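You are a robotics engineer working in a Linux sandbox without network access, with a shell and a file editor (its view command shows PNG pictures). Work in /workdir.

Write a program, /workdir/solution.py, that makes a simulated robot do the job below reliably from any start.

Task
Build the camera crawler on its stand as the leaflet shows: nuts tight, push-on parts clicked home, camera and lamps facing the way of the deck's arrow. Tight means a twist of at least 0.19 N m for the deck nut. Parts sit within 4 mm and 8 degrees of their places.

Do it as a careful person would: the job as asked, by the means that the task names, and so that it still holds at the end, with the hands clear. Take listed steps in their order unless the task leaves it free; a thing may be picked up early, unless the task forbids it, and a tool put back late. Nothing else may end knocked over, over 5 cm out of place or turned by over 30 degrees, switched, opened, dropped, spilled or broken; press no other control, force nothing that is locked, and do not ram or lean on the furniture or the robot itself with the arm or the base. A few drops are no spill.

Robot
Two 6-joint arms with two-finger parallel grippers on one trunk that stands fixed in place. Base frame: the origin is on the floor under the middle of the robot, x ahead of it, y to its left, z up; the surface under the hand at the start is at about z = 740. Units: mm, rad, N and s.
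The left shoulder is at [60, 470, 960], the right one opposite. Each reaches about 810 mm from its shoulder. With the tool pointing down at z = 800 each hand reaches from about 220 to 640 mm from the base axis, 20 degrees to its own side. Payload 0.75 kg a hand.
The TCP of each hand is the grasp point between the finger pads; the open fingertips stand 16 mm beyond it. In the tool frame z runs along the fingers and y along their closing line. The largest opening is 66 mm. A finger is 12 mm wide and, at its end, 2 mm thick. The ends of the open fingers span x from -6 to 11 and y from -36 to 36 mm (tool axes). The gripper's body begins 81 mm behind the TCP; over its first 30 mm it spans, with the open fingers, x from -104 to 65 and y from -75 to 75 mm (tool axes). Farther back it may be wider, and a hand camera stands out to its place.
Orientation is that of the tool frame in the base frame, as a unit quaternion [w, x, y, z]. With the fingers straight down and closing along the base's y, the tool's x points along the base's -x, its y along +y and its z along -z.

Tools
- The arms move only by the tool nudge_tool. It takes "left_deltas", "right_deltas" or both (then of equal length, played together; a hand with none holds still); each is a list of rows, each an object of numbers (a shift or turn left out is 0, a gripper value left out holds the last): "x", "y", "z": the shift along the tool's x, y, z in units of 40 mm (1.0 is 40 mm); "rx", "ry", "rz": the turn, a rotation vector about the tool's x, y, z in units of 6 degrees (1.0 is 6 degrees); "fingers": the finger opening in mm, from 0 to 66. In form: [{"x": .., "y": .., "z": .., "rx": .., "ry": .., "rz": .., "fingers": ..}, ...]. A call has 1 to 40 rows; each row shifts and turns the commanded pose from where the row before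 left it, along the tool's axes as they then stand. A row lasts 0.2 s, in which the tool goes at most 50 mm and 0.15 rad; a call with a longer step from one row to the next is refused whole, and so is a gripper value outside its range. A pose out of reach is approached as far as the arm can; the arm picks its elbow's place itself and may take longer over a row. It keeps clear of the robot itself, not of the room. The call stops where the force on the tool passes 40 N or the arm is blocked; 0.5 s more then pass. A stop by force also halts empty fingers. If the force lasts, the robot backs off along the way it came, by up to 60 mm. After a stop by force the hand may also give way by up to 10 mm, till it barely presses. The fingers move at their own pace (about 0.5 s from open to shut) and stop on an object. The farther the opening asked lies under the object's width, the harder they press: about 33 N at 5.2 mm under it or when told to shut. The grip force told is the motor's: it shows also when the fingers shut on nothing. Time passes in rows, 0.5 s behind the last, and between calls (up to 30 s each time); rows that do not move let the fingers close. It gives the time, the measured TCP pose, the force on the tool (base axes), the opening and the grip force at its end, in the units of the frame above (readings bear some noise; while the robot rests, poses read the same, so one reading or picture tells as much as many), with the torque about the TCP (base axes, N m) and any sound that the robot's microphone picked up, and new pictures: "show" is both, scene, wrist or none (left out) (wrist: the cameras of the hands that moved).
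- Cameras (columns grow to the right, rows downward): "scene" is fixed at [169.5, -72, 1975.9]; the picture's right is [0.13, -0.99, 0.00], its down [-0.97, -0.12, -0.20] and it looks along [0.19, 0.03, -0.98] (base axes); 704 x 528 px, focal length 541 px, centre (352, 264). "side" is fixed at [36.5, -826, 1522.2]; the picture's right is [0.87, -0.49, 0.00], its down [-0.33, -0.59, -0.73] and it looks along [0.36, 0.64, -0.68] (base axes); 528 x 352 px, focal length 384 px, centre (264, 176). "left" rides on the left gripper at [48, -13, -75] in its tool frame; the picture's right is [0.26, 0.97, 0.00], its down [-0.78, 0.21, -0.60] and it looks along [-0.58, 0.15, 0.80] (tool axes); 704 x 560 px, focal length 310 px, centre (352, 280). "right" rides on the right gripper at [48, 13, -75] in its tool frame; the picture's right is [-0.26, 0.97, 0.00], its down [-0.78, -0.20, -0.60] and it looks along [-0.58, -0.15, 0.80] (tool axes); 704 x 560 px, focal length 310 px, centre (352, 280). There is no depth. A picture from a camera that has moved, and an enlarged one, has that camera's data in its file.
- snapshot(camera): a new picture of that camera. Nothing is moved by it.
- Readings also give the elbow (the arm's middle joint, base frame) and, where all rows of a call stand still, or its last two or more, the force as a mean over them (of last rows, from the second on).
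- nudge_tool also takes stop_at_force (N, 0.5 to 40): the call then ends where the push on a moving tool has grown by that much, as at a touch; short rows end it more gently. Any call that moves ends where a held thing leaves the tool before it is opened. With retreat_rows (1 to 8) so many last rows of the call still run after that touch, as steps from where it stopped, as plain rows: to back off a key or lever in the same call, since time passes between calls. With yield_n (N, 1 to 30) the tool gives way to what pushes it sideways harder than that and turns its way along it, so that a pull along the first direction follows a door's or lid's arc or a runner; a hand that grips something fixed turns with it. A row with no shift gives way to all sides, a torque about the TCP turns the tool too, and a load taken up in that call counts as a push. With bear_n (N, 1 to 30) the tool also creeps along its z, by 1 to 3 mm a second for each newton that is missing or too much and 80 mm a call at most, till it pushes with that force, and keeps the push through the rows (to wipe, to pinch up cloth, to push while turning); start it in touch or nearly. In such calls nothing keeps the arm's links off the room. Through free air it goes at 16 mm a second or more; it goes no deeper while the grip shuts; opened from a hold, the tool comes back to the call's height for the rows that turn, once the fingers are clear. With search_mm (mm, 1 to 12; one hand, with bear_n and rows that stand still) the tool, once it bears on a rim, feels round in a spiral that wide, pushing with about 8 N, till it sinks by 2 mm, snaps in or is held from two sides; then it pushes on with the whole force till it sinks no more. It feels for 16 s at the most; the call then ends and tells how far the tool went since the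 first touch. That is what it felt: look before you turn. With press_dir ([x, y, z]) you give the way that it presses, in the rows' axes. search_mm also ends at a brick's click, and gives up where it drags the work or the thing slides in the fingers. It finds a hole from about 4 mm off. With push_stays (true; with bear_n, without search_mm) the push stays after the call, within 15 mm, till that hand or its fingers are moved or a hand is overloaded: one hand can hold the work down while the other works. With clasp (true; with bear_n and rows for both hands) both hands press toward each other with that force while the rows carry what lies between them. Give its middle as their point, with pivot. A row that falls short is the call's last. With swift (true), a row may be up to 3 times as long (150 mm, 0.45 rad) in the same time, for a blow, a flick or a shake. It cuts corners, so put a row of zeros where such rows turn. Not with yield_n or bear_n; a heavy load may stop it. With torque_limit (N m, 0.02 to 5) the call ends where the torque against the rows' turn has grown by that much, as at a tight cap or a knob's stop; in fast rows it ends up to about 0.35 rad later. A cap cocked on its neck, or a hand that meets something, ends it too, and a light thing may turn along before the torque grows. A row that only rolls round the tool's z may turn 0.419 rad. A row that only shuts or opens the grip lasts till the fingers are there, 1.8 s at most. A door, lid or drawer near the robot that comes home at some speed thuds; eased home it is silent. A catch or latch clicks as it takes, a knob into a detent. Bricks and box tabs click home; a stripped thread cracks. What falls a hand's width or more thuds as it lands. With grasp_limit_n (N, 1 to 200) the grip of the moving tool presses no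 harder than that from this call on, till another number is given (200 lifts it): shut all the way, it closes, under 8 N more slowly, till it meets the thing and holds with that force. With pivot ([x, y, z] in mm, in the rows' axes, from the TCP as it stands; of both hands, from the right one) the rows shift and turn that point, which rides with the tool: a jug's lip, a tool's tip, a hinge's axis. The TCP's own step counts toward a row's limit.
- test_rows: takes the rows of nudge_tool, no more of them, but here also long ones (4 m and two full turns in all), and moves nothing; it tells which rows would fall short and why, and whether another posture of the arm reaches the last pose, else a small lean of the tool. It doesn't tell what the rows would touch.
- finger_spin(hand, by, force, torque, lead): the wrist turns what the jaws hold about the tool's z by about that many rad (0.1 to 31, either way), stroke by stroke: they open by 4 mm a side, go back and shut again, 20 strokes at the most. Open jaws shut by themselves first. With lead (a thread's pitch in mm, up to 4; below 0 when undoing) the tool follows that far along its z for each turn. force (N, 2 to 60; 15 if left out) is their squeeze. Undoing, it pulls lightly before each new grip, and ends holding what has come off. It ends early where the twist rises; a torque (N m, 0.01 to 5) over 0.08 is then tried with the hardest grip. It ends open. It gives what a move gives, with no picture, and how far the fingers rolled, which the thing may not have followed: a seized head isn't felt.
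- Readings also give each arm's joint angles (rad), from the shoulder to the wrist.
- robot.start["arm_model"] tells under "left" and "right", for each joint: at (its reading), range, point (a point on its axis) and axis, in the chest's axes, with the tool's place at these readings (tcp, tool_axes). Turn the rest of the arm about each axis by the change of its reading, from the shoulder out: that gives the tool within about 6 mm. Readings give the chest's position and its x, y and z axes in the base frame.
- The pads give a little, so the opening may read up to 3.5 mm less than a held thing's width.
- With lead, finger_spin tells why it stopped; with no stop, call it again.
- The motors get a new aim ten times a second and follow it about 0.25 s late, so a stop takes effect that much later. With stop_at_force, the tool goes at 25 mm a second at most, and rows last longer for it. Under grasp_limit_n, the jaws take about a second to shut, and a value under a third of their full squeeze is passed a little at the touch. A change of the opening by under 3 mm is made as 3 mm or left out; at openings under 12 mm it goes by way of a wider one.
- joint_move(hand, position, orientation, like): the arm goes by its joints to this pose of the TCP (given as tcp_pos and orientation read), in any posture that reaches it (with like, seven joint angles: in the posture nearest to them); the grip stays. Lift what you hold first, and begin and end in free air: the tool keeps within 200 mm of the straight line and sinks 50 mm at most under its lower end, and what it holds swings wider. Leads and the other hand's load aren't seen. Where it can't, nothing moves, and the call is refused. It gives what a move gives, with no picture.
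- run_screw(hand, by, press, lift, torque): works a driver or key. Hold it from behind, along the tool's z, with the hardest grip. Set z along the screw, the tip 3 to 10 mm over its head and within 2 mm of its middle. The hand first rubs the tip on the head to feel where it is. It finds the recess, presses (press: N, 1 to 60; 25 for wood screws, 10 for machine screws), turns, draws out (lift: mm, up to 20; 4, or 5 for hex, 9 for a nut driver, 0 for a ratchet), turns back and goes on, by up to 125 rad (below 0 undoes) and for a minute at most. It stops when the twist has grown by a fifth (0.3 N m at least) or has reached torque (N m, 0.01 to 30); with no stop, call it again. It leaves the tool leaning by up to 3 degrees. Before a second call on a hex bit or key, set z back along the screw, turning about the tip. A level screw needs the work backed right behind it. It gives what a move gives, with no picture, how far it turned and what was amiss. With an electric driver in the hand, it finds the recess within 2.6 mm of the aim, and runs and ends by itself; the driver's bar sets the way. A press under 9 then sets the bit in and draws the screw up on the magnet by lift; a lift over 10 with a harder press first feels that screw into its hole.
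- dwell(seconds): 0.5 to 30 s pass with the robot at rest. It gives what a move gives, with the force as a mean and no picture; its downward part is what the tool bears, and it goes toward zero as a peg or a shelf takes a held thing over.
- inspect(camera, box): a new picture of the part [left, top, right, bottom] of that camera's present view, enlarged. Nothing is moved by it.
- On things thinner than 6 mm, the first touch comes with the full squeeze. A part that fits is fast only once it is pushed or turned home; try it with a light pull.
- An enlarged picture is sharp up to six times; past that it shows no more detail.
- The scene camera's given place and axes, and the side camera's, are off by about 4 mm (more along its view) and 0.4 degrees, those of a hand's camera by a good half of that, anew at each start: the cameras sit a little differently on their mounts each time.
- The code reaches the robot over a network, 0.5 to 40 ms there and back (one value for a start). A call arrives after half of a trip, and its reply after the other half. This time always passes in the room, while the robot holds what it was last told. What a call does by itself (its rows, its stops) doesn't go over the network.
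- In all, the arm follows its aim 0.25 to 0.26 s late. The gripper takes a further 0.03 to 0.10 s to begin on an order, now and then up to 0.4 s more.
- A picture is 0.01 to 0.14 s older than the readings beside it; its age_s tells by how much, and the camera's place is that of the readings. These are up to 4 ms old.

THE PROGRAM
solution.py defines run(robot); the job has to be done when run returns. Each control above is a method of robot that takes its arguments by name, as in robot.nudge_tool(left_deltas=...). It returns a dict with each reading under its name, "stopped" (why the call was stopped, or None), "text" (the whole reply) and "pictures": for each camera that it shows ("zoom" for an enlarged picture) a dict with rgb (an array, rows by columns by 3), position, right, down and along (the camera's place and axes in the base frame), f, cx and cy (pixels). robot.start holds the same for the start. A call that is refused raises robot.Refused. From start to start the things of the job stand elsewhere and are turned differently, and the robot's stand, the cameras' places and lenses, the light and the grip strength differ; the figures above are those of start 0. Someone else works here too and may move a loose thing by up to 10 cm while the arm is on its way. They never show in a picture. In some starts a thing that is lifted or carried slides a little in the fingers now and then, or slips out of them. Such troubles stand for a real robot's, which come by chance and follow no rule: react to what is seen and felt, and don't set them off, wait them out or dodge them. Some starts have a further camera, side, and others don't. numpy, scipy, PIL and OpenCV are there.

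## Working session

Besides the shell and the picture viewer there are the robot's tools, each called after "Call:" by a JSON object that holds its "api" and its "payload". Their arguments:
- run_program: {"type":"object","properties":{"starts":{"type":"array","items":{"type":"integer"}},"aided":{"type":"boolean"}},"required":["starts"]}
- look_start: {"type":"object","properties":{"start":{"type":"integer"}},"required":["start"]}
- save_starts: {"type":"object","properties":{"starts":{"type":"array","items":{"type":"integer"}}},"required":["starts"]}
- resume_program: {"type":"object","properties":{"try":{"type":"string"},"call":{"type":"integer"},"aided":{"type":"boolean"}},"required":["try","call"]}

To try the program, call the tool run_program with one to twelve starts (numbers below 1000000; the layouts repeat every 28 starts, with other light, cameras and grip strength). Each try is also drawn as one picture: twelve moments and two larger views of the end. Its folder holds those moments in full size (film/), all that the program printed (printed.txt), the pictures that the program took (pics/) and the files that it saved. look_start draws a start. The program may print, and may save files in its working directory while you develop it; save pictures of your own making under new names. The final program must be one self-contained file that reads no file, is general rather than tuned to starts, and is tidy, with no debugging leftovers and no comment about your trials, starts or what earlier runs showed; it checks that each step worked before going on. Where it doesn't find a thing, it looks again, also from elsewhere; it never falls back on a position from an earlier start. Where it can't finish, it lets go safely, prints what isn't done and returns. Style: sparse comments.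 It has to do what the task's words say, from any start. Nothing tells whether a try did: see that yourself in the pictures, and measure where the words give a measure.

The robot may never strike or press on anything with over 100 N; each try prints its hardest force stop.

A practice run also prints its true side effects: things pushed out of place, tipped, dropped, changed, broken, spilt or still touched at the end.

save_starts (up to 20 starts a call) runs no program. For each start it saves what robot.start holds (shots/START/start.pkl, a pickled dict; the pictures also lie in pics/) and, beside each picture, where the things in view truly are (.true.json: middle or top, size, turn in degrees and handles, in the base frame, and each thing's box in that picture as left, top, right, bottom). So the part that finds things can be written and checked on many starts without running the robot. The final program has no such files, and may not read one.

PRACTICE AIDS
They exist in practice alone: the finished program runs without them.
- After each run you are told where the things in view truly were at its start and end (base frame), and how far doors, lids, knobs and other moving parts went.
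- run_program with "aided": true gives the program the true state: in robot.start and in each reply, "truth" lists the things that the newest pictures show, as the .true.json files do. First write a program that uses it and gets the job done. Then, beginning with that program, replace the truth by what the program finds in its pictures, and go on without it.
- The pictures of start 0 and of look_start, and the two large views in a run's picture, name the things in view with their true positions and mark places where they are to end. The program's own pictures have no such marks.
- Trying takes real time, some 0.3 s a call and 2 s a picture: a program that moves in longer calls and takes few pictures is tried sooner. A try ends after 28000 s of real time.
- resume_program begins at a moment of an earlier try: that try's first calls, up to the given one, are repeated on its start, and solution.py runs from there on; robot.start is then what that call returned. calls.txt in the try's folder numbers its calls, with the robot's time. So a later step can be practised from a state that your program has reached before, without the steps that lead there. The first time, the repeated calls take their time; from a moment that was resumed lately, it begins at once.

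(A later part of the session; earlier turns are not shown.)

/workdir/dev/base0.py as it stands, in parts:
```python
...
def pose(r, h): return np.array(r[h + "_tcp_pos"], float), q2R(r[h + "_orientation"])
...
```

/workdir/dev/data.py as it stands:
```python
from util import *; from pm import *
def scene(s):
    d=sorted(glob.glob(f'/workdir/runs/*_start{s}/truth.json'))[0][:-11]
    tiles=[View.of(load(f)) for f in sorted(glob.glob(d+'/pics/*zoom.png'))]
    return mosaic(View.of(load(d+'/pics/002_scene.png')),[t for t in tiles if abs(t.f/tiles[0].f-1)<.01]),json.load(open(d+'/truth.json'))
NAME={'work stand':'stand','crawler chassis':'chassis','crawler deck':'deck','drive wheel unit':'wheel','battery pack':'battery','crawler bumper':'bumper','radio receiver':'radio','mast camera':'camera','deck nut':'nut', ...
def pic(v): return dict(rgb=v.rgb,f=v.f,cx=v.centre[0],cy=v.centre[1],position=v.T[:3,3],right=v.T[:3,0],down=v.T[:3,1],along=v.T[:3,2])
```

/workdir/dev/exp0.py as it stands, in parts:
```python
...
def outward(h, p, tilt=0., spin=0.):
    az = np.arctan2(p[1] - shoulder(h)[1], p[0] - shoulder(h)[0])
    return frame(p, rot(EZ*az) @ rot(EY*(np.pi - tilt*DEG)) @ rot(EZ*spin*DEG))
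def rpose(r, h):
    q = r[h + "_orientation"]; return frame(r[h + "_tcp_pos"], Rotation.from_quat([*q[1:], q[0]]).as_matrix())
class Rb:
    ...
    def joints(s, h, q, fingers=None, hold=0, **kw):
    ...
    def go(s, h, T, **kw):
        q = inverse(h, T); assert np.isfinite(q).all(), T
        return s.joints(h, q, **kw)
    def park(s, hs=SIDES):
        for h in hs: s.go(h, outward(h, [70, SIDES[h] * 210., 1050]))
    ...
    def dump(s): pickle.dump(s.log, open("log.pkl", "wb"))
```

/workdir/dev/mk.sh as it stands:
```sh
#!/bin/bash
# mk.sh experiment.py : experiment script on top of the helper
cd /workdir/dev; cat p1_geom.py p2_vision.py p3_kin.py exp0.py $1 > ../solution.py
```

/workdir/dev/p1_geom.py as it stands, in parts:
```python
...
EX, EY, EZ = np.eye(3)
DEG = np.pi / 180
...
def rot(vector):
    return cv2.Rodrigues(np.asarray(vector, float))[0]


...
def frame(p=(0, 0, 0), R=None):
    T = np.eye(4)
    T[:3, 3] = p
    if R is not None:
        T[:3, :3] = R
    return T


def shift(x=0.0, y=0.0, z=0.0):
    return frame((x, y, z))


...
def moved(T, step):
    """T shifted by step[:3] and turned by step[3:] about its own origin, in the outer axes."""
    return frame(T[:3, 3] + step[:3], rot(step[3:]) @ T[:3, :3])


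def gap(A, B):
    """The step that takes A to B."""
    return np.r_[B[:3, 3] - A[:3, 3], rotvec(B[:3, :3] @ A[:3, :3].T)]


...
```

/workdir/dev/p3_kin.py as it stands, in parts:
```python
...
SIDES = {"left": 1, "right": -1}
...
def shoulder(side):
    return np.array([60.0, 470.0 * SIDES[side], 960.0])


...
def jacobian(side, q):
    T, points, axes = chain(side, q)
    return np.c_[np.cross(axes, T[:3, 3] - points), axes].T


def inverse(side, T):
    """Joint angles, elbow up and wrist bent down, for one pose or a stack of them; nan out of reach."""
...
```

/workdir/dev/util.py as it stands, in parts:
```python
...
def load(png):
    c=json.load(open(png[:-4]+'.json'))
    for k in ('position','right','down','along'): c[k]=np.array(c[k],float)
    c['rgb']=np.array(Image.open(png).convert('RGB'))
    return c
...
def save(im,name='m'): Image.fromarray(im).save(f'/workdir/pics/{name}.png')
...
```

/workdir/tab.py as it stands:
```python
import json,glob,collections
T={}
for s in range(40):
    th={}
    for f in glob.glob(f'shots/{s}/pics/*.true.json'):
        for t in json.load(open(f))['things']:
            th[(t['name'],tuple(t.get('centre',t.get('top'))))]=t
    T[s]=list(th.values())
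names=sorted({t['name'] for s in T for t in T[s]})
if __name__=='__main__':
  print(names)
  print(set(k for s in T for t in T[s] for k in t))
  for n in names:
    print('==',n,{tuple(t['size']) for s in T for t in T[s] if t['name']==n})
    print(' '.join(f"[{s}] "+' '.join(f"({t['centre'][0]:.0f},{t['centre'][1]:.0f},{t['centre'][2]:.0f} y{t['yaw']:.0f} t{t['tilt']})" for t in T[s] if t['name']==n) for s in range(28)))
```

View /workdir/pics/m.png

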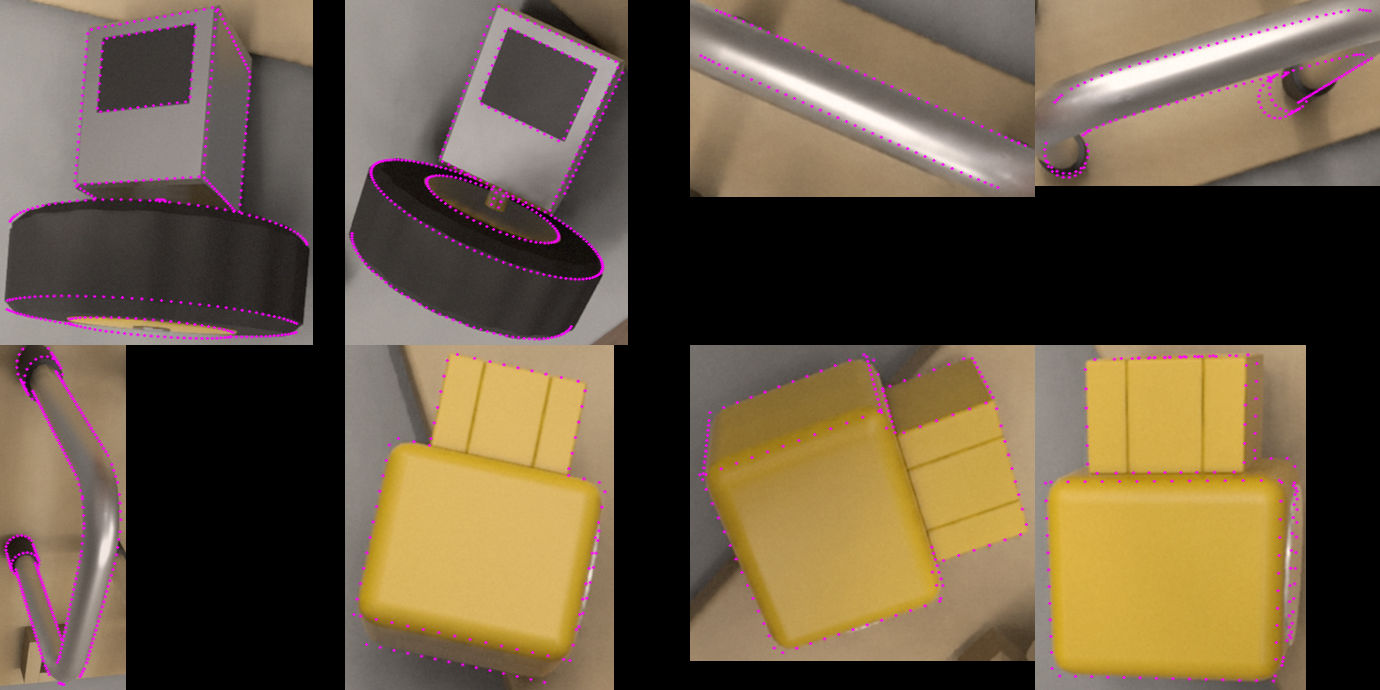

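```bash
cd /workdir/dev; python - <<'E'
import json
P=json.load(open('par.json'))
P['wheel'].update(x=17,y=20,z=16,R=38,t0=31.6,t1=51.6,hr=22,hy=52.3,lx=12.2,l0=-16.8,l1=1.9,ar=2)
P['bumper'].update(x=11,z=20,hy=16,hr=3.6,r=0); P['bar'].update(r=5,z=94,fz=14,R=7,b=16.5)
P['lamp'].update(s=9,z0=12,z1=36,x0=-14,x1=14,y=12,lr=9.3,lx=15,lz=24,r=2.5,h=4.5)
P['camera'].update(p=9,z0=46,x0=-26,x1=22,lr=13,lx=34,lz=64,r=3.5)
P['nut'].update(z0=11,r=9,h=3.3)
P['chassis'].update(wy=28,wx=56,px=35.6,py=18.1,pz=12.4,a=60.4,b=95.6,c=100,iy=4.4,oy=45.6,ey=49.5,fz=8.3,nx=4.6,nz=15.2,ly=26,lz=8,gx=113,gy=16,gr=2.9,gz=23.5,sr=7.3,sz=42,br=2.9,bz=60,bt=1.9,gt=1.7)
P['deck'].update(hx=50,hr=3.8,si=9.4,so=15.3,sz=22,rx=38,ry=40,rz=15.2,lx=82.2,ly=30,lh=4,lz=15,ax=86,ay=38,az=15.5,t0=68.2,t1=95.6,ty=23,tw=2.4,tz=10,a0=72,a1=97.3,aw=9.4,at=1.3,rt=1.6,lt=2.7,lc=2)
P['stand'].update(bz=12,x=55,y=36,z=45.5,tx=34,ty=28.8,ty2=31,tz=52,x2=53.5,r=2)
json.dump(P,open('par.json','w'))
E
cat > e2.py <<'E'
def run(robot):
    b = Rb(robot); b.park(); rng = np.random.default_rng(1)
    def state(h):
        q = inverse(h, rpose(b.r, h)); F = np.array(b.r.get(h + "_mean force", b.r[h + "_ft_force"]))
        return q, inverse(h, b.cmd[h]) - q, F, jacobian(h, q).T @ np.r_[F / 1000, b.r[h + "_wrist_torque"]]
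    for h, P, z in (("left", [400., 360, 790], 749), ("right", [430., -490, 790], 740)):
        T = outward(h, [P[0], P[1], 900], 25, 0); b.go(h, T, fingers=0); T = outward(h, P, 25, 0); b.go(h, T, tag="free", hold=2)
        for k in range(24):
            T = shift(z=-4) @ T; b.go(h, T, tag="down", hold=2)
            if b.r["stopped"]: print(h, b.r["text"]); break
        for d in (EY, -EY, -EY, EY, EX, -EX, -EX, EX):
            for k in range(5):
                T = shift(*d * 4) @ T; b.go(h, T, tag="drag", hold=2)
        for k in range(25):
            T = shift(z=4) @ T; b.go(h, T, tag="up", hold=2)
        print(h, "free", state(h)[1] * 1e3)
        T = shift(z=-140) @ T; b.go(h, T, tag="hard"); print(b.r["text"]); print(state(h))
        b.cmd[h] = rpose(b.r, h); b.go(h, b.cmd[h], hold=3, tag="after"); print(state(h)); b.go(h, shift(z=40) @ b.cmd[h], hold=2, tag="after"); print(state(h), b.r[h + "_tcp_pos"])
        b.go(h, shift(z=-80) @ b.cmd[h], stop_at_force=8, tag="touch"); print(b.r["text"]); print(state(h))
        b.cmd[h] = rpose(b.r, h); b.go(h, shift(z=30) @ b.cmd[h], hold=2, tag="after"); print(state(h), b.r[h + "_tcp_pos"])
        b.go(h, shift(z=100) @ b.cmd[h]); b.park([h])
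    b.dump()
E
./mk.sh e2.py
```

```text
(no output)
```

Call:
{"api": "run_program", "payload": {"starts": [4]}}

```text
start 4: the program ran to its end; ended at 221 s after 177 calls; force stops 5, the hardest at 56 N; side effects: none; picture: runs/011_start4/film.png
truly, at the start (base frame, mm): work stand middle [521.0, 21.0, 768.0], turned -90.0 degrees; crawler chassis middle [502.0, 465.0, 777.0], turned 170.0 degrees; drive wheel unit middle [366.0, -119.0, 768.0], turned -163.0 degrees; drive wheel unit middle [527.0, -285.0, 787.0], turned -91.0 degrees; drive wheel unit middle [619.0, -199.0, 787.0], turned -91.0 degrees; drive wheel unit middle [617.0, -287.0, 787.0], turned -91.0 degrees; battery pack middle [410.0, 216.0, 762.0], turned 84.0 degrees; crawler bumper middle [783.0, -473.0, 750.0], turned -118.0 degrees; crawler bumper middle [340.0, -366.0, 759.0], turned -96.0 degrees; crawler deck middle [555.0, 243.0, 769.0], turned -2.0 degrees; roll bar middle [514.0, -359.0, 799.0], turned -1.0 degrees; roll bar middle [513.0, -405.0, 799.0], turned -1.0 degrees; radio receiver middle [419.0, 132.0, 752.0], turned -83.0 degrees; mast camera middle [584.0, -488.0, 760.0], turned -139.0 degrees; deck nut middle [401.0, -11.0, 752.0], turned -12.0 degrees; deck nut middle [377.0, -280.0, 761.0], turned -55.0 degrees
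truly, at the end (base frame, mm): work stand middle [521.0, 21.0, 768.0], turned -90.0 degrees; crawler chassis middle [531.0, 478.0, 776.0], turned 179.0 degrees; drive wheel unit middle [366.0, -119.0, 768.0], turned -163.0 degrees; drive wheel unit middle [527.0, -285.0, 787.0], turned -91.0 degrees; drive wheel unit middle [619.0, -199.0, 787.0], turned -91.0 degrees; drive wheel unit middle [617.0, -287.0, 787.0], turned -91.0 degrees; battery pack middle [460.0, 217.0, 762.0], turned 84.0 degrees; crawler bumper middle [783.0, -473.0, 750.0], turned -118.0 degrees; crawler bumper middle [340.0, -366.0, 759.0], turned -96.0 degrees; crawler deck middle [604.0, 246.0, 769.0], turned -1.0 degrees; roll bar middle [514.0, -359.0, 799.0], turned -1.0 degrees; roll bar middle [513.0, -405.0, 799.0], turned -1.0 degrees; radio receiver middle [419.0, 132.0, 752.0], turned -83.0 degrees; mast camera middle [584.0, -488.0, 760.0], turned -139.0 degrees; deck nut middle [401.0, -11.0, 752.0], turned -12.0 degrees; deck nut middle [377.0, -280.0, 761.0], turned -55.0 degrees
31.1, -486.9, 1213.2]
right hand out of reach, approached as far as the arm can: row 6 (row 6: joint 4, 6 at its end (1 is at the shoulder); short by 5.0 mm and 0.017 rad)
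right joints allow a turn about the tool's z of: [0.524, -5.585]
chest position: [-0.3, 0.2, 959.9]
chest axes: [[1.0, 0.0001, 0.0003], [-0.0001, 1.0, -0.0002], [-0.0003, 0.0002, 1.0]]
stops so far: 5, the hardest at 56 N
stopped in row 6 (right hand): the force on the tool passed its limit at 49 N (the readings are from after the stop); the commanded pose is now the measured one
(array([-0.1 ,  0.4 ,  2.37, -2.44,  0.16,  2.52]), array([ 0.05,  0.21, -0.06, -0.7 ,  0.05,  0.62]), array([-4.4,  0. ,  6. ]), array([-0.21, -1.18,  0.96,  0.05, -0.23, -0.  ]))
(array([-0.1 ,  0.4 ,  2.37, -2.44,  0.16,  2.52]), array([ 0.,  0., -0., -0., -0.,  0.]), array([-4.6 ,  0.18,  5.04]), array([-0.2 , -0.8 ,  1.23,  0.08, -0.28,  0.01]))
(array([-0.1 ,  0.28,  2.37, -1.58,  0.11,  1.65]), array([ 0.  , -0.02,  0.  ,  0.16, -0.  , -0.16]), array([ 6.04, -0.63, -3.79]), array([ 0.07,  0.37, -1.81, -0.03, -0.09,  0.05])) [430.8, -529.6, 792.2]
clock: 214.4
left_tcp_pos: [70.9, 210.0, 1045.9]
left_orientation: [-0.003, 0.692, 0.722, 0.01]
left_ft_force: [-0.1, -0.4, 0.0]
left_wrist_torque: [0.01, 0.0, 0.04]
left_grip_width: 0.0
left_finger_force: 0.0
left_joint angles: [1.538, -0.312, 0.0, 1.944, -0.01, 1.529, 0.01]
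left_elbow: [59.0, 505.0, 1264.1]
right_tcp_pos: [426.0, -538.8, 758.5]
right_orientation: [0.232, 0.102, 0.964, -0.084]
right_ft_force: [-3.3, 1.3, 2.2]
right_wrist_torque: [0.01, 0.0, -0.02]
right_grip_width: 0.0
right_finger_force: 0.4
right_joint angles: [-0.096, 0.4, 0.0, 2.368, -2.098, 0.195, 2.18]
right_elbow: [231.1, -486.1, 1213.1]
right joints allow a turn about the tool's z of: [0.873, -5.236]
chest position: [-0.2, 0.1, 959.9]
chest axes: [[1.0, 0.0, 0.0001], [0.0, 1.0, -0.0002], [-0.0001, 0.0002, 1.0]]
stops so far: 5, the hardest at 56 N
stopped in row 2 (right hand): the force on the tool changed by as much as was asked; the commanded pose now lies on the row's line, as far along as the tool got
(array([-0.1 ,  0.4 ,  2.37, -2.09,  0.19,  2.17]), array([-0.01,  0.15, -0.02, -0.65,  0.08,  0.65]), array([-3.3,  1.3,  2.2]), array([ 0.23, -0.13,  1.11,  0.08, -0.27,  0.02]))
(array([-0.1 ,  0.31,  2.36, -1.48,  0.17,  1.55]), array([-0.  , -0.02,  0.01, -0.05, -0.  ,  0.05]), array([ 1.91,  0.38, -2.17]), array([ 0.25,  0.49, -0.33, -0.03, -0.15, -0.01])) [424.7, -538.9, 783.3]
```

```bash
cd /workdir/dev
cat > t13.py <<'E'
from data import *; import pickle
L=pickle.load(open('../runs/011_start4/log.pkl','rb'))
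for h in SIDES:
  D=[]
  for tag,hh,cmd,r in L:
    if hh!=h or tag not in('free','down','drag','up'): continue
    T=rpose(r,h); q=inverse(h,T); F=np.array(r.get(h+'_mean force',r[h+'_ft_force'])); tau=jacobian(h,q).T@np.r_[F/1000,r[h+'_wrist_torque']]
    e=(inverse(h,cmd)-q)*1e3; D.append(np.r_[e,tau])
    if h=='left' and (tag=='down' and len(D)%2 or len(D)%5==0): print(tag,T[:3,3].round(1),(cmd[:3,3]-T[:3,3]).round(0),e.round(0),tau.round(1),F.round(0),r['stopped'])
  D=np.array(D)
  if h=='left':
    for j in range(6): p=np.polyfit(D[:,j],D[:,6+j],1); print(j,'K',-p[0]*1e3,'bias',-p[1]/p[0],'res',np.std(np.polyval(p,D[:,j])-D[:,6+j]),np.ptp(D[:,j]))
E
python t13.py
```

```text
down [401.9 356.1 786.1] [-2.  4. -4.] [   3.   10.    4.  355.   -5. -341.] [ 0.5 -1.  -1.  -0.  -0.4 -0. ] [2. 1. 3.] None
down [400.1 356.4 777.4] [-0.  4. -3.] [    9.    10.     3. -3141.     1.  3161.] [ 0.4 -0.5  0.4 -0.   0.2 -0. ] [-1.  2.  3.] None
down [397.9 356.5 773.4] [ 2.  4. -7.] [    9.    29.     3. -2523.    27.  2541.] [ 0.  -0.2  1.5 -0.   0.6 -0. ] [-4.  2.  3.] None
down [398.8 356.8 769.1] [  1.   3. -11.] [   10.    42.     6. -5877.    61.  5894.] [ 0.3 -0.2  1.6  0.  -0.6  0. ] [-4.  2.  4.] None
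down [399.7 357.3 766.6] [  0.   3. -13.] [    9.    47.     5. -6080.    61.  6095.] [ 0.2 -0.6  0.9  0.  -0.4  0. ] [-3.  2.  4.] None
down [402.7 355.2 766.2] [ -3.   5. -16.] [  9.  54.   4. -36.  49.  52.] [ 0.2 -3.6  0.1  0.  -0.1  0. ] [-5.  2. 14.] None
down [406.4 353.5 765.9] [ -6.   6. -24.] [   5.   76.   -0. -151.   41.  164.] [-0.6 -7.8  0.6  0.  -0.  -0. ] [-14.   3.  30.] None
down [413.1 349.8 766. ] [-13.  10. -32.] [   9.   94.    9. -113.   45.  124.] [-0.3 -0.7 -1.7  0.1  0.7  0. ] [ 3. -2. -0.] stopped in row 2 (left hand): the force on the tool passed its limit at 40 N (the readings are from after the stop); the commanded pose is now the measured one
drag [413.2 364.8 766. ] [-13.  15. -32.] [  22.   94.   13. -227.   42.  242.] [-1.1 -0.6 -1.9  0.1  0.9  0. ] [ 4. -4. -1.] None
drag [410.9 356.2 766.1] [-11.   4. -32.] [  -6.  101.   -4. -127.   44.  142.] [ 1.1 -0.8  0.8 -0.1 -0.3 -0. ] [-3.  4.  4.] None
drag [408.7 335.  767.3] [ -9.   5. -33.] [ -2. 106.  -8.  13.  50.  -3.] [ 0.4 -0.2  1.6 -0.1 -0.5 -0. ] [-4.  3.  3.] None
drag [411.9 349.9 766.3] [-12.  10. -32.] [   9.   97.    7. -130.   50.  140.] [-0.5 -0.4 -1.1  0.   0.4  0. ] [ 2. -2. -0.] None
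drag [427.6 350.8 766.8] [ -8.   9. -33.] [  12.  100.   -6. -269.   42.  282.] [-0.4 -0.3  1.5  0.  -0.4  0. ] [-5.  1.  3.] None
drag [414.8 352.6 766.3] [-15.   7. -32.] [   0.   94.   11. -124.   47.  141.] [ 0.6 -0.2 -2.1 -0.1  0.7 -0. ] [ 6. -0. -2.] None
drag [396.7 353.1 766.2] [-17.   7. -32.] [   -5.    99.    16.  6209.    58. -6197.] [ 0.6 -0.2 -2.  -0.1  0.7 -0. ] [ 6. -0. -2.] None
drag [408.4 351.1 766.7] [ -8.   9. -33.] [  10.  105.   -4. -113.   52.  124.] [-0.4 -0.1  1.8  0.1 -0.6  0. ] [-5.  1.  3.] None
up [409.1 352.9 782.3] [ -9.   7. -28.] [   6.   86.    8. -326.   51.  337.] [ 0.3  1.1 -0.9  0.   0.3  0. ] [ 5. -1. -5.] None
up [408.4 354.1 792.8] [ -8.   6. -19.] [    9.    51.     4. -4882.     5.  4902.] [ 0.3  0.9 -1.3  0.   0.3  0. ] [ 6. -1. -5.] None
up [405.5 354.2 805.9] [ -5.   6. -12.] [  9.  30.  -6.  70.  28. -54.] [ 0.2  1.2 -0.5 -0.  -0.3 -0. ] [ 4. -1. -5.] None
up [402.5 355.  824.8] [ -3.   5. -11.] [   4.   32.  -13.  115.   26. -107.] [0.1 1.7 0.8 0.  0.2 0. ] [ 1. -0. -5.] None
up [400.5 355.6 843.7] [ -0.   4. -10.] [  3.  33. -17.  76.  26. -70.] [0.  2.  1.6 0.1 0.5 0. ] [-0.  0. -6.] None
0 K 60.01235132036088 bias 7.200525986083999 res 0.32922047044652314 37.60835743419294
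1 K 10.883790336452421 bias 51.786264166259954 res 1.7600519342576522 102.56996526494945
2 K 132.36876217334307 bias -0.508663602984338 res 0.8125623929905715 33.86195390880964
3 K 0.0008665442040800329 bias 1926.3040807950842 res 0.04579510350099044 12295.541010093335
4 K -3.6647672478895514 bias 5.725622005682669 res 0.48564949821693243 72.540089327475
5 K 0.001079368893552078 bias 3486.370003682212 res 0.028907412920169493 12303.851433482228
```

```bash
cd /workdir/dev; cat > e2.py <<'E'
def run(robot):
    b = Rb(robot); b.park()
    for h, P, tilt in (("left", [480., 605, 775], 0), ("right", [470., -520, 775], -12)):
        T = outward(h, [P[0], P[1], 900], tilt, 0); b.go(h, T, fingers=0); T = outward(h, P, tilt, 0); b.go(h, T, tag="free", hold=2)
        for k in range(30):
            T = shift(z=-2) @ T; b.go(h, T, tag="down", hold=2)
            if b.r[h + "_ft_force"][2] > 22: break
        q = inverse(h, T)
        for j, a in ((0, .012), (3, .008), (4, .012), (2, .004), (5, .02)):
            for i in (1, 2, 3, 4, 3, 2, 1, 0, -1, -2, -3, -4, -3, -2, -1, 0):
                b.joints(h, q + np.eye(6)[j] * a * i, tag=f"j{j}", hold=2)
                if b.r["stopped"]: print(h, j, b.r["stopped"]); break
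        for k in range(16):
            T = shift(z=2) @ T; b.go(h, T, tag="up", hold=2)
        b.go(h, shift(z=140) @ b.cmd[h]); b.park([h])
    b.dump()
E
./mk.sh e2.py
```

```text
(no output)
```

Call:
{"api": "run_program", "payload": {"starts": [4]}}

```text
start 4: the program ran to its end; ended at 270 s after 228 calls; force stops 1, the hardest at 41 N; side effects: none; picture: runs/012_start4/film.png
truly, at the start (base frame, mm): work stand middle [521.0, 21.0, 768.0], turned -90.0 degrees; crawler chassis middle [502.0, 465.0, 777.0], turned 170.0 degrees; drive wheel unit middle [366.0, -119.0, 768.0], turned -163.0 degrees; drive wheel unit middle [527.0, -285.0, 787.0], turned -91.0 degrees; drive wheel unit middle [619.0, -199.0, 787.0], turned -91.0 degrees; drive wheel unit middle [617.0, -287.0, 787.0], turned -91.0 degrees; battery pack middle [410.0, 216.0, 762.0], turned 84.0 degrees; crawler bumper middle [783.0, -473.0, 750.0], turned -118.0 degrees; crawler bumper middle [340.0, -366.0, 759.0], turned -96.0 degrees; crawler deck middle [555.0, 243.0, 769.0], turned -2.0 degrees; roll bar middle [514.0, -359.0, 799.0], turned -1.0 degrees; roll bar middle [513.0, -405.0, 799.0], turned -1.0 degrees; radio receiver middle [419.0, 132.0, 752.0], turned -83.0 degrees; mast camera middle [584.0, -488.0, 760.0], turned -139.0 degrees; deck nut middle [401.0, -11.0, 752.0], turned -12.0 degrees; deck nut middle [377.0, -280.0, 761.0], turned -55.0 degrees
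truly, at the end (base frame, mm): work stand middle [521.0, 21.0, 768.0], turned -90.0 degrees; crawler chassis middle [502.0, 465.0, 777.0], turned 170.0 degrees; drive wheel unit middle [366.0, -119.0, 768.0], turned -163.0 degrees; drive wheel unit middle [527.0, -285.0, 787.0], turned -91.0 degrees; drive wheel unit middle [619.0, -199.0, 787.0], turned -91.0 degrees; drive wheel unit middle [617.0, -287.0, 787.0], turned -91.0 degrees; battery pack middle [410.0, 216.0, 762.0], turned 84.0 degrees; crawler bumper middle [783.0, -473.0, 750.0], turned -118.0 degrees; crawler bumper middle [340.0, -366.0, 759.0], turned -96.0 degrees; crawler deck middle [555.0, 243.0, 769.0], turned -2.0 degrees; roll bar middle [514.0, -359.0, 799.0], turned -1.0 degrees; roll bar middle [513.0, -405.0, 799.0], turned -1.0 degrees; radio receiver middle [419.0, 132.0, 752.0], turned -83.0 degrees; mast camera middle [584.0, -488.0, 760.0], turned -139.0 degrees; deck nut middle [401.0, -11.0, 752.0], turned -12.0 degrees; deck nut middle [377.0, -280.0, 761.0], turned -55.0 degrees
right 4 stopped in row 3 (right hand): the force on the tool passed its limit at 41 N (the readings are from after the stop); the commanded pose is now the measured one
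```

```bash
cd /workdir/dev; cat > t13.py <<'E'
from data import *; import pickle
L=pickle.load(open('../runs/012_start4/log.pkl','rb'))
W,H=230,260; img=np.full((2*H,6*W,3),255,np.uint8)
for i,h in enumerate(SIDES):
  D=[]
  for tag,hh,cmd,r in L:
    if hh!=h or not tag: continue
    T=rpose(r,h); q=inverse(h,T); F=np.array(r.get(h+'_mean force',r[h+'_ft_force'])); tau=jacobian(h,q).T@np.r_[F/1000,r[h+'_wrist_torque']]
    e=(inverse(h,cmd)-q)*1e3; D.append(np.r_[e,tau])
    if h=='left' and tag in('down','up'): print(tag,T[:3,3].round(1),(cmd[:3,3]-T[:3,3]).round(0),e.round(0),tau.round(1),F.round(0))
  D=np.array(D)
  for j in range(6):
    p=np.polyfit(D[:,j],D[:,6+j],1); print(h,j,'K %.0f bias %.0f res %.2f range %.0f'%(-p[0]*1e3,-p[1]/p[0],np.std(np.polyval(p,D[:,j])-D[:,6+j]),np.ptp(D[:,j])))
    pts=np.c_[(D[:,j]-D[:,j].min())/np.ptp(D[:,j])*(W-20)+10+j*W,(D[:,6+j]-D[:,6+j].min())/np.ptp(D[:,6+j])*(H-20)+10+i*H].astype(np.int32)
    cv2.polylines(img,[pts],False,(150,150,255))
    for p in pts: cv2.circle(img,tuple(p),2,(0,0,0),-1)
save(img)
E
python t13.py
```

```text
down [480.2 600.1 770.3] [-0.  5.  3.] [ -0.  -5.  -3.  32.   4. -13.] [-0.1 -1.2 -0.6 -0.   0.  -0.1] [ 0. -0.  3.]
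down [480.5 600.1 768.9] [-0.  5.  2.] [  1.  -3.  -4.  30.   5. -11.] [ 0.2 -1.2 -0.6 -0.   0.  -0.1] [0. 0. 3.]
down [480.7 600.1 767.3] [-1.  5.  2.] [  1.  -3.  -3.  30.   4. -11.] [ 0.1 -1.2 -0.8  0.1 -0.1  0. ] [1. 1. 2.]
down [480.5 599.9 764.8] [-1.  5.  2.] [  1.  -3.  -4.  30.   6. -11.] [ 0.1 -1.3 -0.7  0.   0.  -0. ] [0. 0. 3.]
down [479.9 599.8 762.3] [0. 5. 3.] [  1.  -5.  -3.  32.   2. -13.] [ 0.  -1.  -0.   0.1  0.4  0. ] [-1. -0.  3.]
down [479.9 599.7 760.4] [0. 5. 3.] [  1.  -5.  -3.  32.   2. -13.] [ 0.  -0.9 -0.   0.   0.3  0. ] [-1. -0.  3.]
down [480.1 599.7 758.2] [-0.  5.  3.] [  1.  -6.  -2.  32.   2. -13.] [-0.  -1.1 -0.2  0.   0.2 -0. ] [-1. -0.  3.]
down [479.4 599.3 756. ] [1. 6. 3.] [  1.  -5.  -4.  32.   1. -13.] [ 0.1 -0.5  0.6  0.1  0.6 -0. ] [-3. -1.  3.]
down [479.8 599.4 755.6] [0. 6. 1.] [  1.  -2.  -2.  32.  -4. -13.] [ 0.2 -1.8  0.2  0.1  0.7 -0. ] [-3. -0.  6.]
down [479.9 599.5 755.5] [ 0.  6. -0.] [  1.   3.  -3.  33.  -5. -13.] [ 0.4 -2.9  0.6  0.   1.3 -0.1] [-6. -1. 10.]
down [479.9 599.5 755.3] [ 0.  6. -2.] [  1.   7.  -3.  33.  -9. -13.] [ 0.3 -4.5 -0.7  0.1  1.1 -0. ] [-4. -1. 13.]
down [480.  599.6 755.2] [-0.  5. -4.] [  1.  11.  -3.  33. -14. -13.] [ 0.3 -5.6 -0.5 -0.   1.7 -0.1] [-6. -2. 16.]
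down [480.  599.7 755.1] [ 0.  5. -6.] [  1.  15.  -3.  33. -18. -14.] [ 0.3 -6.7  0.5  0.   2.5 -0. ] [-11.  -3.  21.]
up [481.1 599.7 755.2] [-1.  5. -4.] [  2.   7.   4.  32. -19.  -4.] [ 0.3 -6.3 -0.1 -0.2  1.9 -0.3] [-9. -3. 19.]
up [481.1 599.6 755.3] [-1.  5. -2.] [  2.   3.   4.  32. -15.  -4.] [ 0.3 -6.1 -1.3 -0.2  1.2 -0.2] [-5. -1. 17.]
up [481.  599.6 755.4] [-1.  5. -0.] [  2.  -1.   4.  32. -10.  -6.] [ 0.3 -4.9 -1.9 -0.2  0.4 -0.2] [-2. -0. 12.]
up [481.  599.5 755.5] [-1.  6.  1.] [ 2. -5.  4. 32. -6. -6.] [ 0.2 -3.8 -1.5 -0.1  0.2 -0.1] [-1. -0.  9.]
up [480.9 599.5 755.6] [-1.  5.  3.] [ 2. -9.  3. 32. -2. -6.] [ 0.3 -3.1 -1.7 -0.1 -0.2 -0.1] [0. 0. 7.]
up [480.9 599.4 755.7] [-1.  6.  5.] [  3. -14.   3.  29.   3.  -3.] [ 0.1 -1.9 -1.9 -0.1 -0.7 -0.1] [3. 1. 3.]
up [480.7 599.4 755.8] [-1.  6.  7.] [  3. -18.   4.  29.   5.  -5.] [ 0.3 -0.9 -1.7 -0.1 -0.9 -0.2] [ 3.  1. -0.]
up [478.2 598.9 755.8] [2. 6. 9.] [  2. -21.  -0.  30.   4. -12.] [ 0.2 -0.4 -2.  -0.  -1.1 -0.1] [ 6.  2. -2.]
up [477.9 598.6 755.8] [ 2.  6. 11.] [  2. -26.  -0.  32.   6. -14.] [-0.1  0.3 -2.1 -0.  -1.5 -0. ] [ 7.  2. -4.]
up [477.2 598.2 755.8] [ 3.  7. 13.] [  2. -29.  -2.  32.   9. -15.] [-0.1  0.4 -2.2  0.  -1.6  0. ] [ 7.  2. -5.]
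up [476.7 598.  757.4] [ 3.  7. 14.] [  2. -29.  -5.  31.  12. -15.] [-0.1  0.4 -2.4 -0.  -1.8  0. ] [ 8.  2. -5.]
up [476.2 597.9 759.1] [ 4.  7. 14.] [  2. -29.  -6.  31.  11. -14.] [ 0.1  0.8 -1.7 -0.  -1.4 -0. ] [ 6.  2. -5.]
up [476.1 597.9 760.9] [ 4.  7. 14.] [  2. -29.  -7.  31.  12. -14.] [ 0.1  0.7 -1.8  0.  -1.5 -0. ] [ 6.  2. -5.]
up [476.3 597.8 763.7] [ 4.  7. 13.] [  3. -27.  -6.  31.  10. -14.] [-0.1  0.6 -2.1  0.  -1.6  0. ] [ 7.  2. -5.]
up [475.1 597.4 765. ] [ 5.  8. 14.] [  3. -29.  -7.  29.   6. -12.] [ 0.   1.  -1.2 -0.  -1.2  0. ] [ 5.  2. -5.]
up [475.1 597.4 765.9] [ 5.  8. 15.] [  2. -32.  -5.  31.   5. -14.] [ 0.1  1.3 -0.5  0.1 -0.8  0. ] [ 3.  1. -5.]
left 0 K 72 bias 5 res 0.15 range 86
left 1 K 202 bias -21 res 0.96 range 50
left 2 K 146 bias -4 res 1.07 range 23
left 3 K 46 bias 33 res 0.17 range 26
left 4 K 93 bias 2 res 0.59 range 70
left 5 K 14 bias -18 res 0.09 range 35
right 0 K 76 bias -4 res 0.21 range 81
right 1 K 79 bias -26 res 4.51 range 42
right 2 K 102 bias -6 res 0.85 range 31
right 3 K 47 bias -20 res 0.17 range 34
right 4 K -32 bias -81 res 1.58 range 79
right 5 K 10 bias 11 res 0.06 range 25
```

View /workdir/pics/m.png

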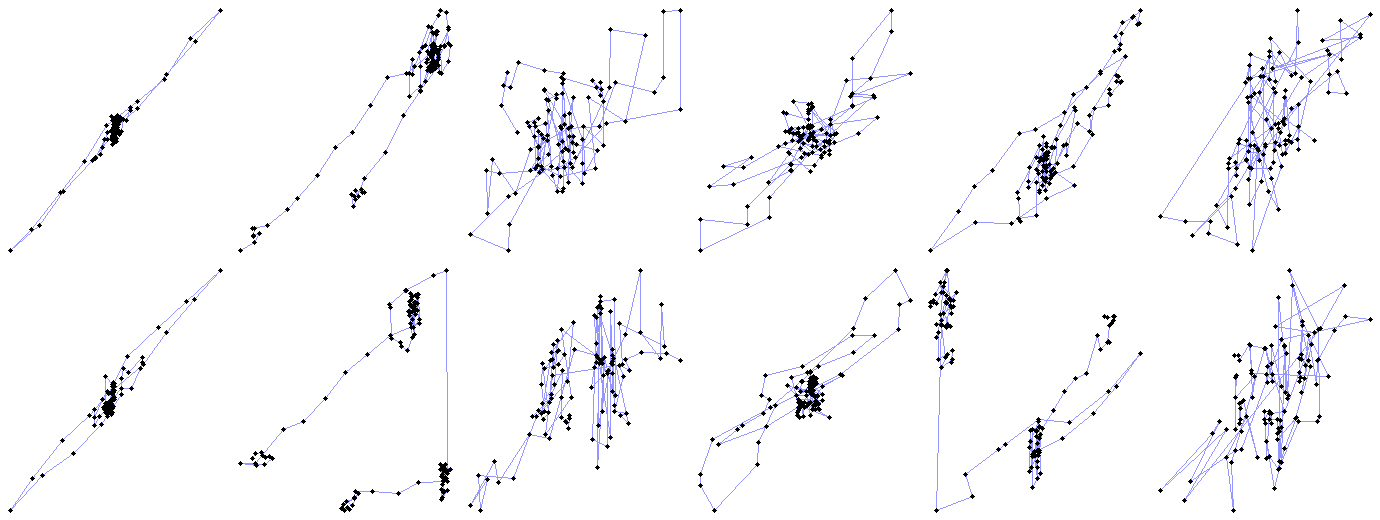

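```bash
cd /workdir/dev
cat > e3.py <<'E'
def run(robot):
    b = Rb(robot); b.park(); h = "left"
    def pose(p, yaw): return frame(p, rot(EZ * yaw * DEG) @ np.diag([-1., 1, -1]))
    tab = np.array([520 - 32.4, 120 + 44.5, 785.5 + 16])
    b.go(h, pose(tab + [0, 0, 80], -90), fingers=36); b.go(h, pose(tab + [0, 0, 14], -90), hold=2)
    print(gap(rpose(b.r, h), b.cmd[h]))
    T = b.cmd[h].copy(); T[:3, 3] += pose(tab + [0, 0, 14], -90)[:3, 3] - rpose(b.r, h)[:3, 3]; b.go(h, T, hold=2)
    for k in range(14):
        z = b.r[h + "_tcp_pos"][2]; T = shift(z=-2) @ T; b.go(h, T, hold=2)
        if k > 2 and b.r[h + "_ft_force"][2] > 9: break
    print(b.r[h + "_tcp_pos"], b.r[h + "_ft_force"])
    T = shift(z=10) @ T; b.go(h, T, hold=2); print(b.r[h + "_tcp_pos"])
    b.go(h, T, fingers=0, hold=3, show="wrist"); print(b.r[h + "_grip_width"], b.r[h + "_finger_force"])
    for k in range(10):
        T = moved(T, np.array([-12, 0, 0, 0, 0, 5 * DEG])); b.go(h, T, hold=2); print(b.r[h + "_tcp_pos"], b.r[h + "_ft_force"], b.r[h + "_wrist_torque"], b.r[h + "_grip_width"])
    b.go(h, T, fingers=36, hold=3, show="wrist"); b.go(h, shift(z=100) @ T); b.park()
E
./mk.sh e3.py
```

```text
(no output)
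```

Call:
{"api": "run_program", "payload": {"starts": [9]}}

```text
start 9: the program ran to its end; ended at 42 s after 30 calls; force stops 0; side effects: none; picture: runs/013_start9/film.png
truly, at the start (base frame, mm): work stand middle [520.0, 120.0, 768.0], turned -90.0 degrees; crawler chassis middle [530.0, 610.0, 777.0], turned -169.0 degrees; drive wheel unit middle [529.0, -101.0, 787.0], turned -90.0 degrees; drive wheel unit middle [529.0, -189.0, 787.0], turned -90.0 degrees; drive wheel unit middle [620.0, 38.0, 768.0], turned 180.0 degrees; drive wheel unit middle [619.0, -189.0, 787.0], turned -90.0 degrees; battery pack middle [416.0, 323.0, 762.0], turned -105.0 degrees; crawler bumper middle [573.0, -433.0, 750.0], turned -7.0 degrees; crawler bumper middle [383.0, -311.0, 759.0], turned -90.0 degrees; crawler deck middle [558.0, 384.0, 769.0], turned 2.0 degrees; roll bar middle [517.0, -263.0, 799.0], turned 0.0 degrees; roll bar middle [517.0, -309.0, 799.0], turned 0.0 degrees; radio receiver middle [331.0, 367.0, 761.0], turned 150.0 degrees; mast camera middle [665.0, -371.0, 760.0], turned -10.0 degrees; deck nut middle [412.0, 110.0, 752.0], turned 118.0 degrees; deck nut middle [334.0, -84.0, 761.0], turned -35.0 degrees
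truly, at the end (base frame, mm): work stand middle [440.0, 158.0, 768.0], turned -45.0 degrees; crawler chassis middle [530.0, 610.0, 777.0], turned -169.0 degrees; drive wheel unit middle [529.0, -101.0, 787.0], turned -90.0 degrees; drive wheel unit middle [529.0, -189.0, 787.0], turned -90.0 degrees; drive wheel unit middle [620.0, 38.0, 768.0], turned 180.0 degrees; drive wheel unit middle [619.0, -189.0, 787.0], turned -90.0 degrees; battery pack middle [416.0, 323.0, 762.0], turned -105.0 degrees; crawler bumper middle [573.0, -433.0, 750.0], turned -7.0 degrees; crawler bumper middle [383.0, -311.0, 759.0], turned -90.0 degrees; crawler deck middle [558.0, 384.0, 769.0], turned 2.0 degrees; roll bar middle [517.0, -263.0, 799.0], turned 0.0 degrees; roll bar middle [517.0, -309.0, 799.0], turned 0.0 degrees; radio receiver middle [331.0, 367.0, 761.0], turned 150.0 degrees; mast camera middle [665.0, -371.0, 760.0], turned -10.0 degrees; deck nut middle [408.0, 109.0, 752.0], turned 122.0 degrees; deck nut middle [334.0, -84.0, 761.0], turned -35.0 degrees
[-2.6   2.2  -6.2   0.    0.01 -0.  ]
[486.9, 164.7, 802.6] [-2.5, 2.8, 11.3]
[486.5, 164.8, 802.8]
7.3 32.9
[483.4, 165.4, 803.1] [17.3, -9.8, -0.3] [0.09, 0.2, -0.51] 7.6
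[471.9, 165.5, 803.2] [17.1, -10.6, 1.4] [0.04, 0.28, -0.41] 7.3
[461.5, 165.1, 803.2] [17.8, -11.5, -0.8] [0.06, 0.29, -0.39] 7.3
[449.9, 165.3, 803.3] [18.1, -10.9, -0.3] [0.03, 0.29, -0.35] 7.3
[438.5, 165.6, 803.5] [19.7, -11.3, -0.5] [0.08, 0.28, -0.35] 7.6
[427.3, 166.1, 803.2] [15.0, -10.1, 0.3] [-0.3, -0.03, -0.38] 7.3
[415.3, 166.1, 803.2] [17.8, -11.3, 0.2] [0.07, 0.22, -0.38] 7.6
[404.9, 166.9, 803.6] [18.3, -10.7, 0.2] [-0.07, 0.25, -0.45] 7.6
[393.8, 167.8, 803.6] [15.8, -7.9, 0.3] [-0.36, -0.04, -0.45] 7.6
[383.5, 168.3, 803.6] [18.7, -8.9, -1.3] [0.06, 0.16, -0.51] 7.6
```

```bash
cd /workdir
python - <<'E'
import sys; sys.path.insert(0,'dev')
from tab import T
import numpy as np,cv2
from PIL import Image
N={'work stand':(70,110,88),'crawler chassis':(72,73,80),'crawler deck':(215,120,60),'drive wheel unit':(0,0,0),'battery pack':(65,100,185),'crawler bumper':(200,45,42),'radio receiver':(60,200,70),'mast camera':(200,0,200),'deck nut':(0,160,200),'roll bar':(150,150,150)}
k=0.235; W,H=int(1480*k),int(640*k); img=np.full((H*7,W*4,3),255,np.uint8)
for s in range(28):
    im=np.full((H,W,3),240,np.uint8); P=lambda x,y:(int((860-y)*k),int((840-x)*k))
    for sy in (470,-470):
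        cv2.circle(im,P(60,sy),int(590*k),(180,220,180)); cv2.circle(im,P(60,sy),int(730*k),(240,200,180))
    b=[t for t in T[s] if t['name']=='roll bar']
    if b:
        x,y=b[0]['centre'][:2]; cv2.rectangle(im,P(x+140,y+208),P(x-195,y-55),(215,190,140),1)
    for t in T[s]:
        x,y,_=t['centre']; a=np.radians(t['yaw']); sx,sy,sz=t['size']
        if t['name']=='mast camera': sy=sz
        c=[P(x+i*sx/2*np.cos(a)-j*sy/2*np.sin(a),y+i*sx/2*np.sin(a)+j*sy/2*np.cos(a)) for i,j in((1,1),(1,-1),(-1,-1),(-1,1))]
        cv2.fillPoly(im,[np.array(c)],N[t['name']])
        if t['tilt'] and not(t['name']=='drive wheel unit' and 24<t['tilt']<28) and not(t['name']=='mast camera' and t['tilt']==90): cv2.putText(im,str(t['tilt']),P(x+20,y-40),0,.33,(255,0,0))
    cv2.putText(im,str(s),(3,12),0,.45,(0,0,255)); cv2.rectangle(im,(0,0),(W-1,H-1),(0,0,0)); img[s//4*H:s//4*H+H,s%4*W:s%4*W+W]=im
Image.fromarray(img).save('pics/m.png')
E
```

```text
(no output)
```

View /workdir/pics/m.png

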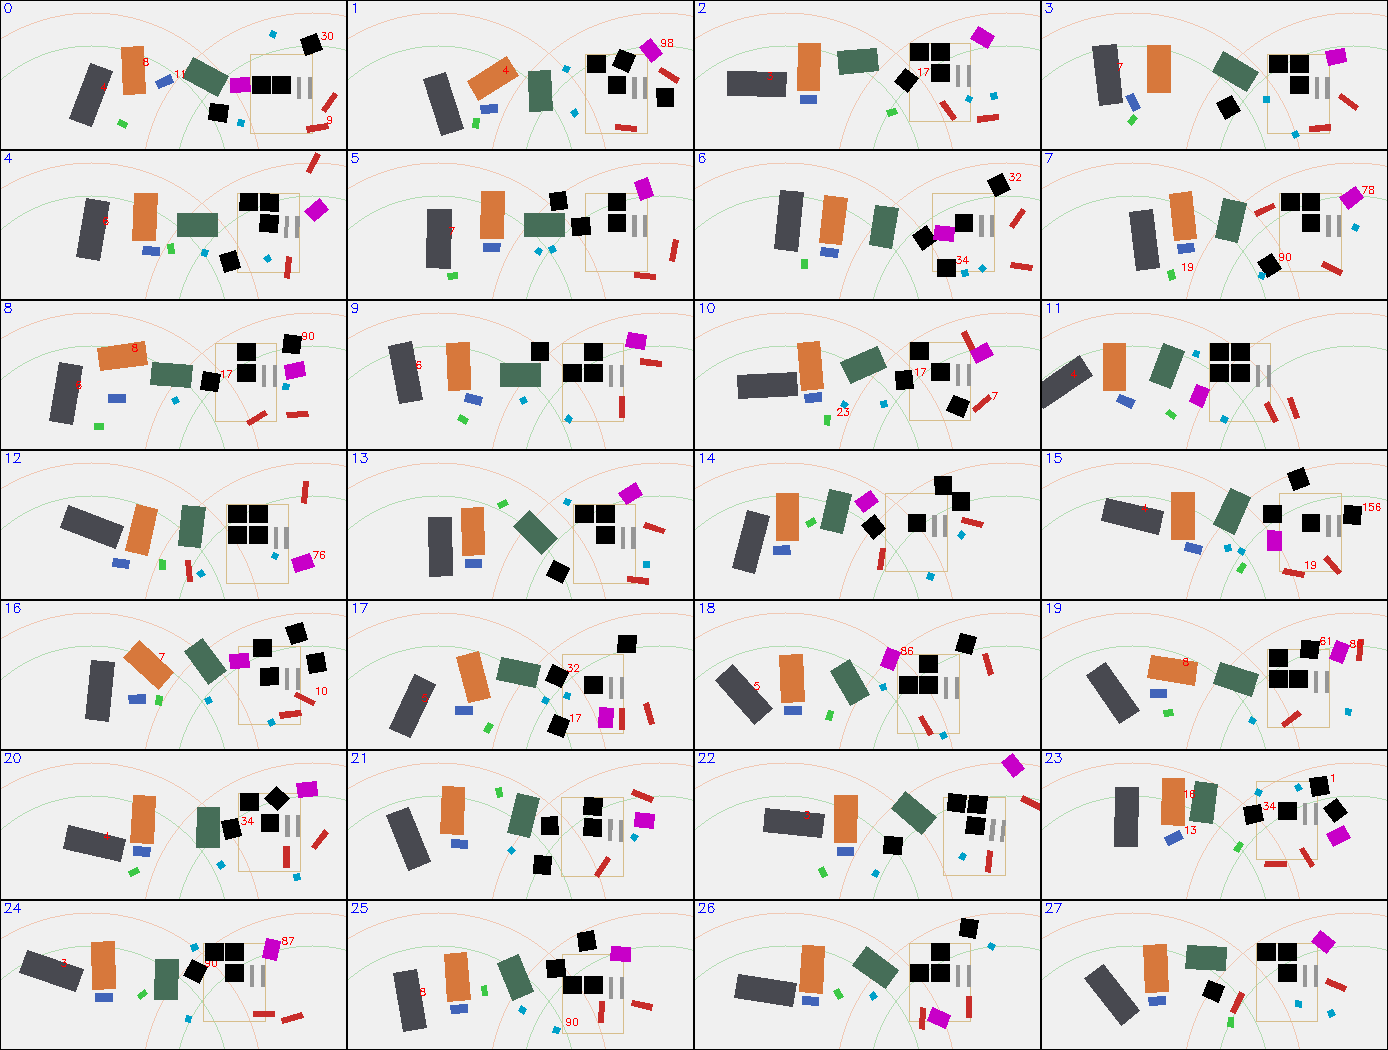

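```bash
cd /workdir
sed -n '/^def run/,$p' runs/005_start2/solution.py; cp runs/005_start2/solution.py solution.py
```

```text
def run(robot):
    r = robot.start
    t0=time.time()
    rows = {}
    for h, s in (("left", 1), ("right", -1)):
        p, R = pose(r, h)
        rows[h+"_deltas"] = rows_to(p, R, np.array([70, s*210., 1050]), Rz(-s*1.2) @ DOWN, n=14)
    r = robot.nudge_tool(**rows)

    r = robot.snapshot(camera="scene")

    truth = r["truth"]
    json.dump(truth, open("truth.json", "w"))
    c = r["pictures"]["scene"]
    def px(P):
        d = np.array(P) - c["position"]
        return c["cx"] + c["f"] * d @ c["right"] / (d @ c["along"]), c["cy"] + c["f"] * d @ c["down"] / (d @ c["along"])
    uv = np.array([px([x, y, 750]) for x in (230, 800) for y in (-620, 880)])
    lo = np.maximum(uv.min(0), 0); hi = np.minimum(uv.max(0), [704, 528])
    w, hh = 704/3, 528/3
    nx, ny = int(np.ceil((hi[0]-lo[0])/w)), int(np.ceil((hi[1]-lo[1])/hh))
    for v in np.linspace(lo[1], hi[1]-hh, ny):
        for u in np.linspace(lo[0], hi[0]-w, nx):
            robot.inspect(camera="scene", box=[float(u), float(v), float(u+w), float(v+hh)])
```

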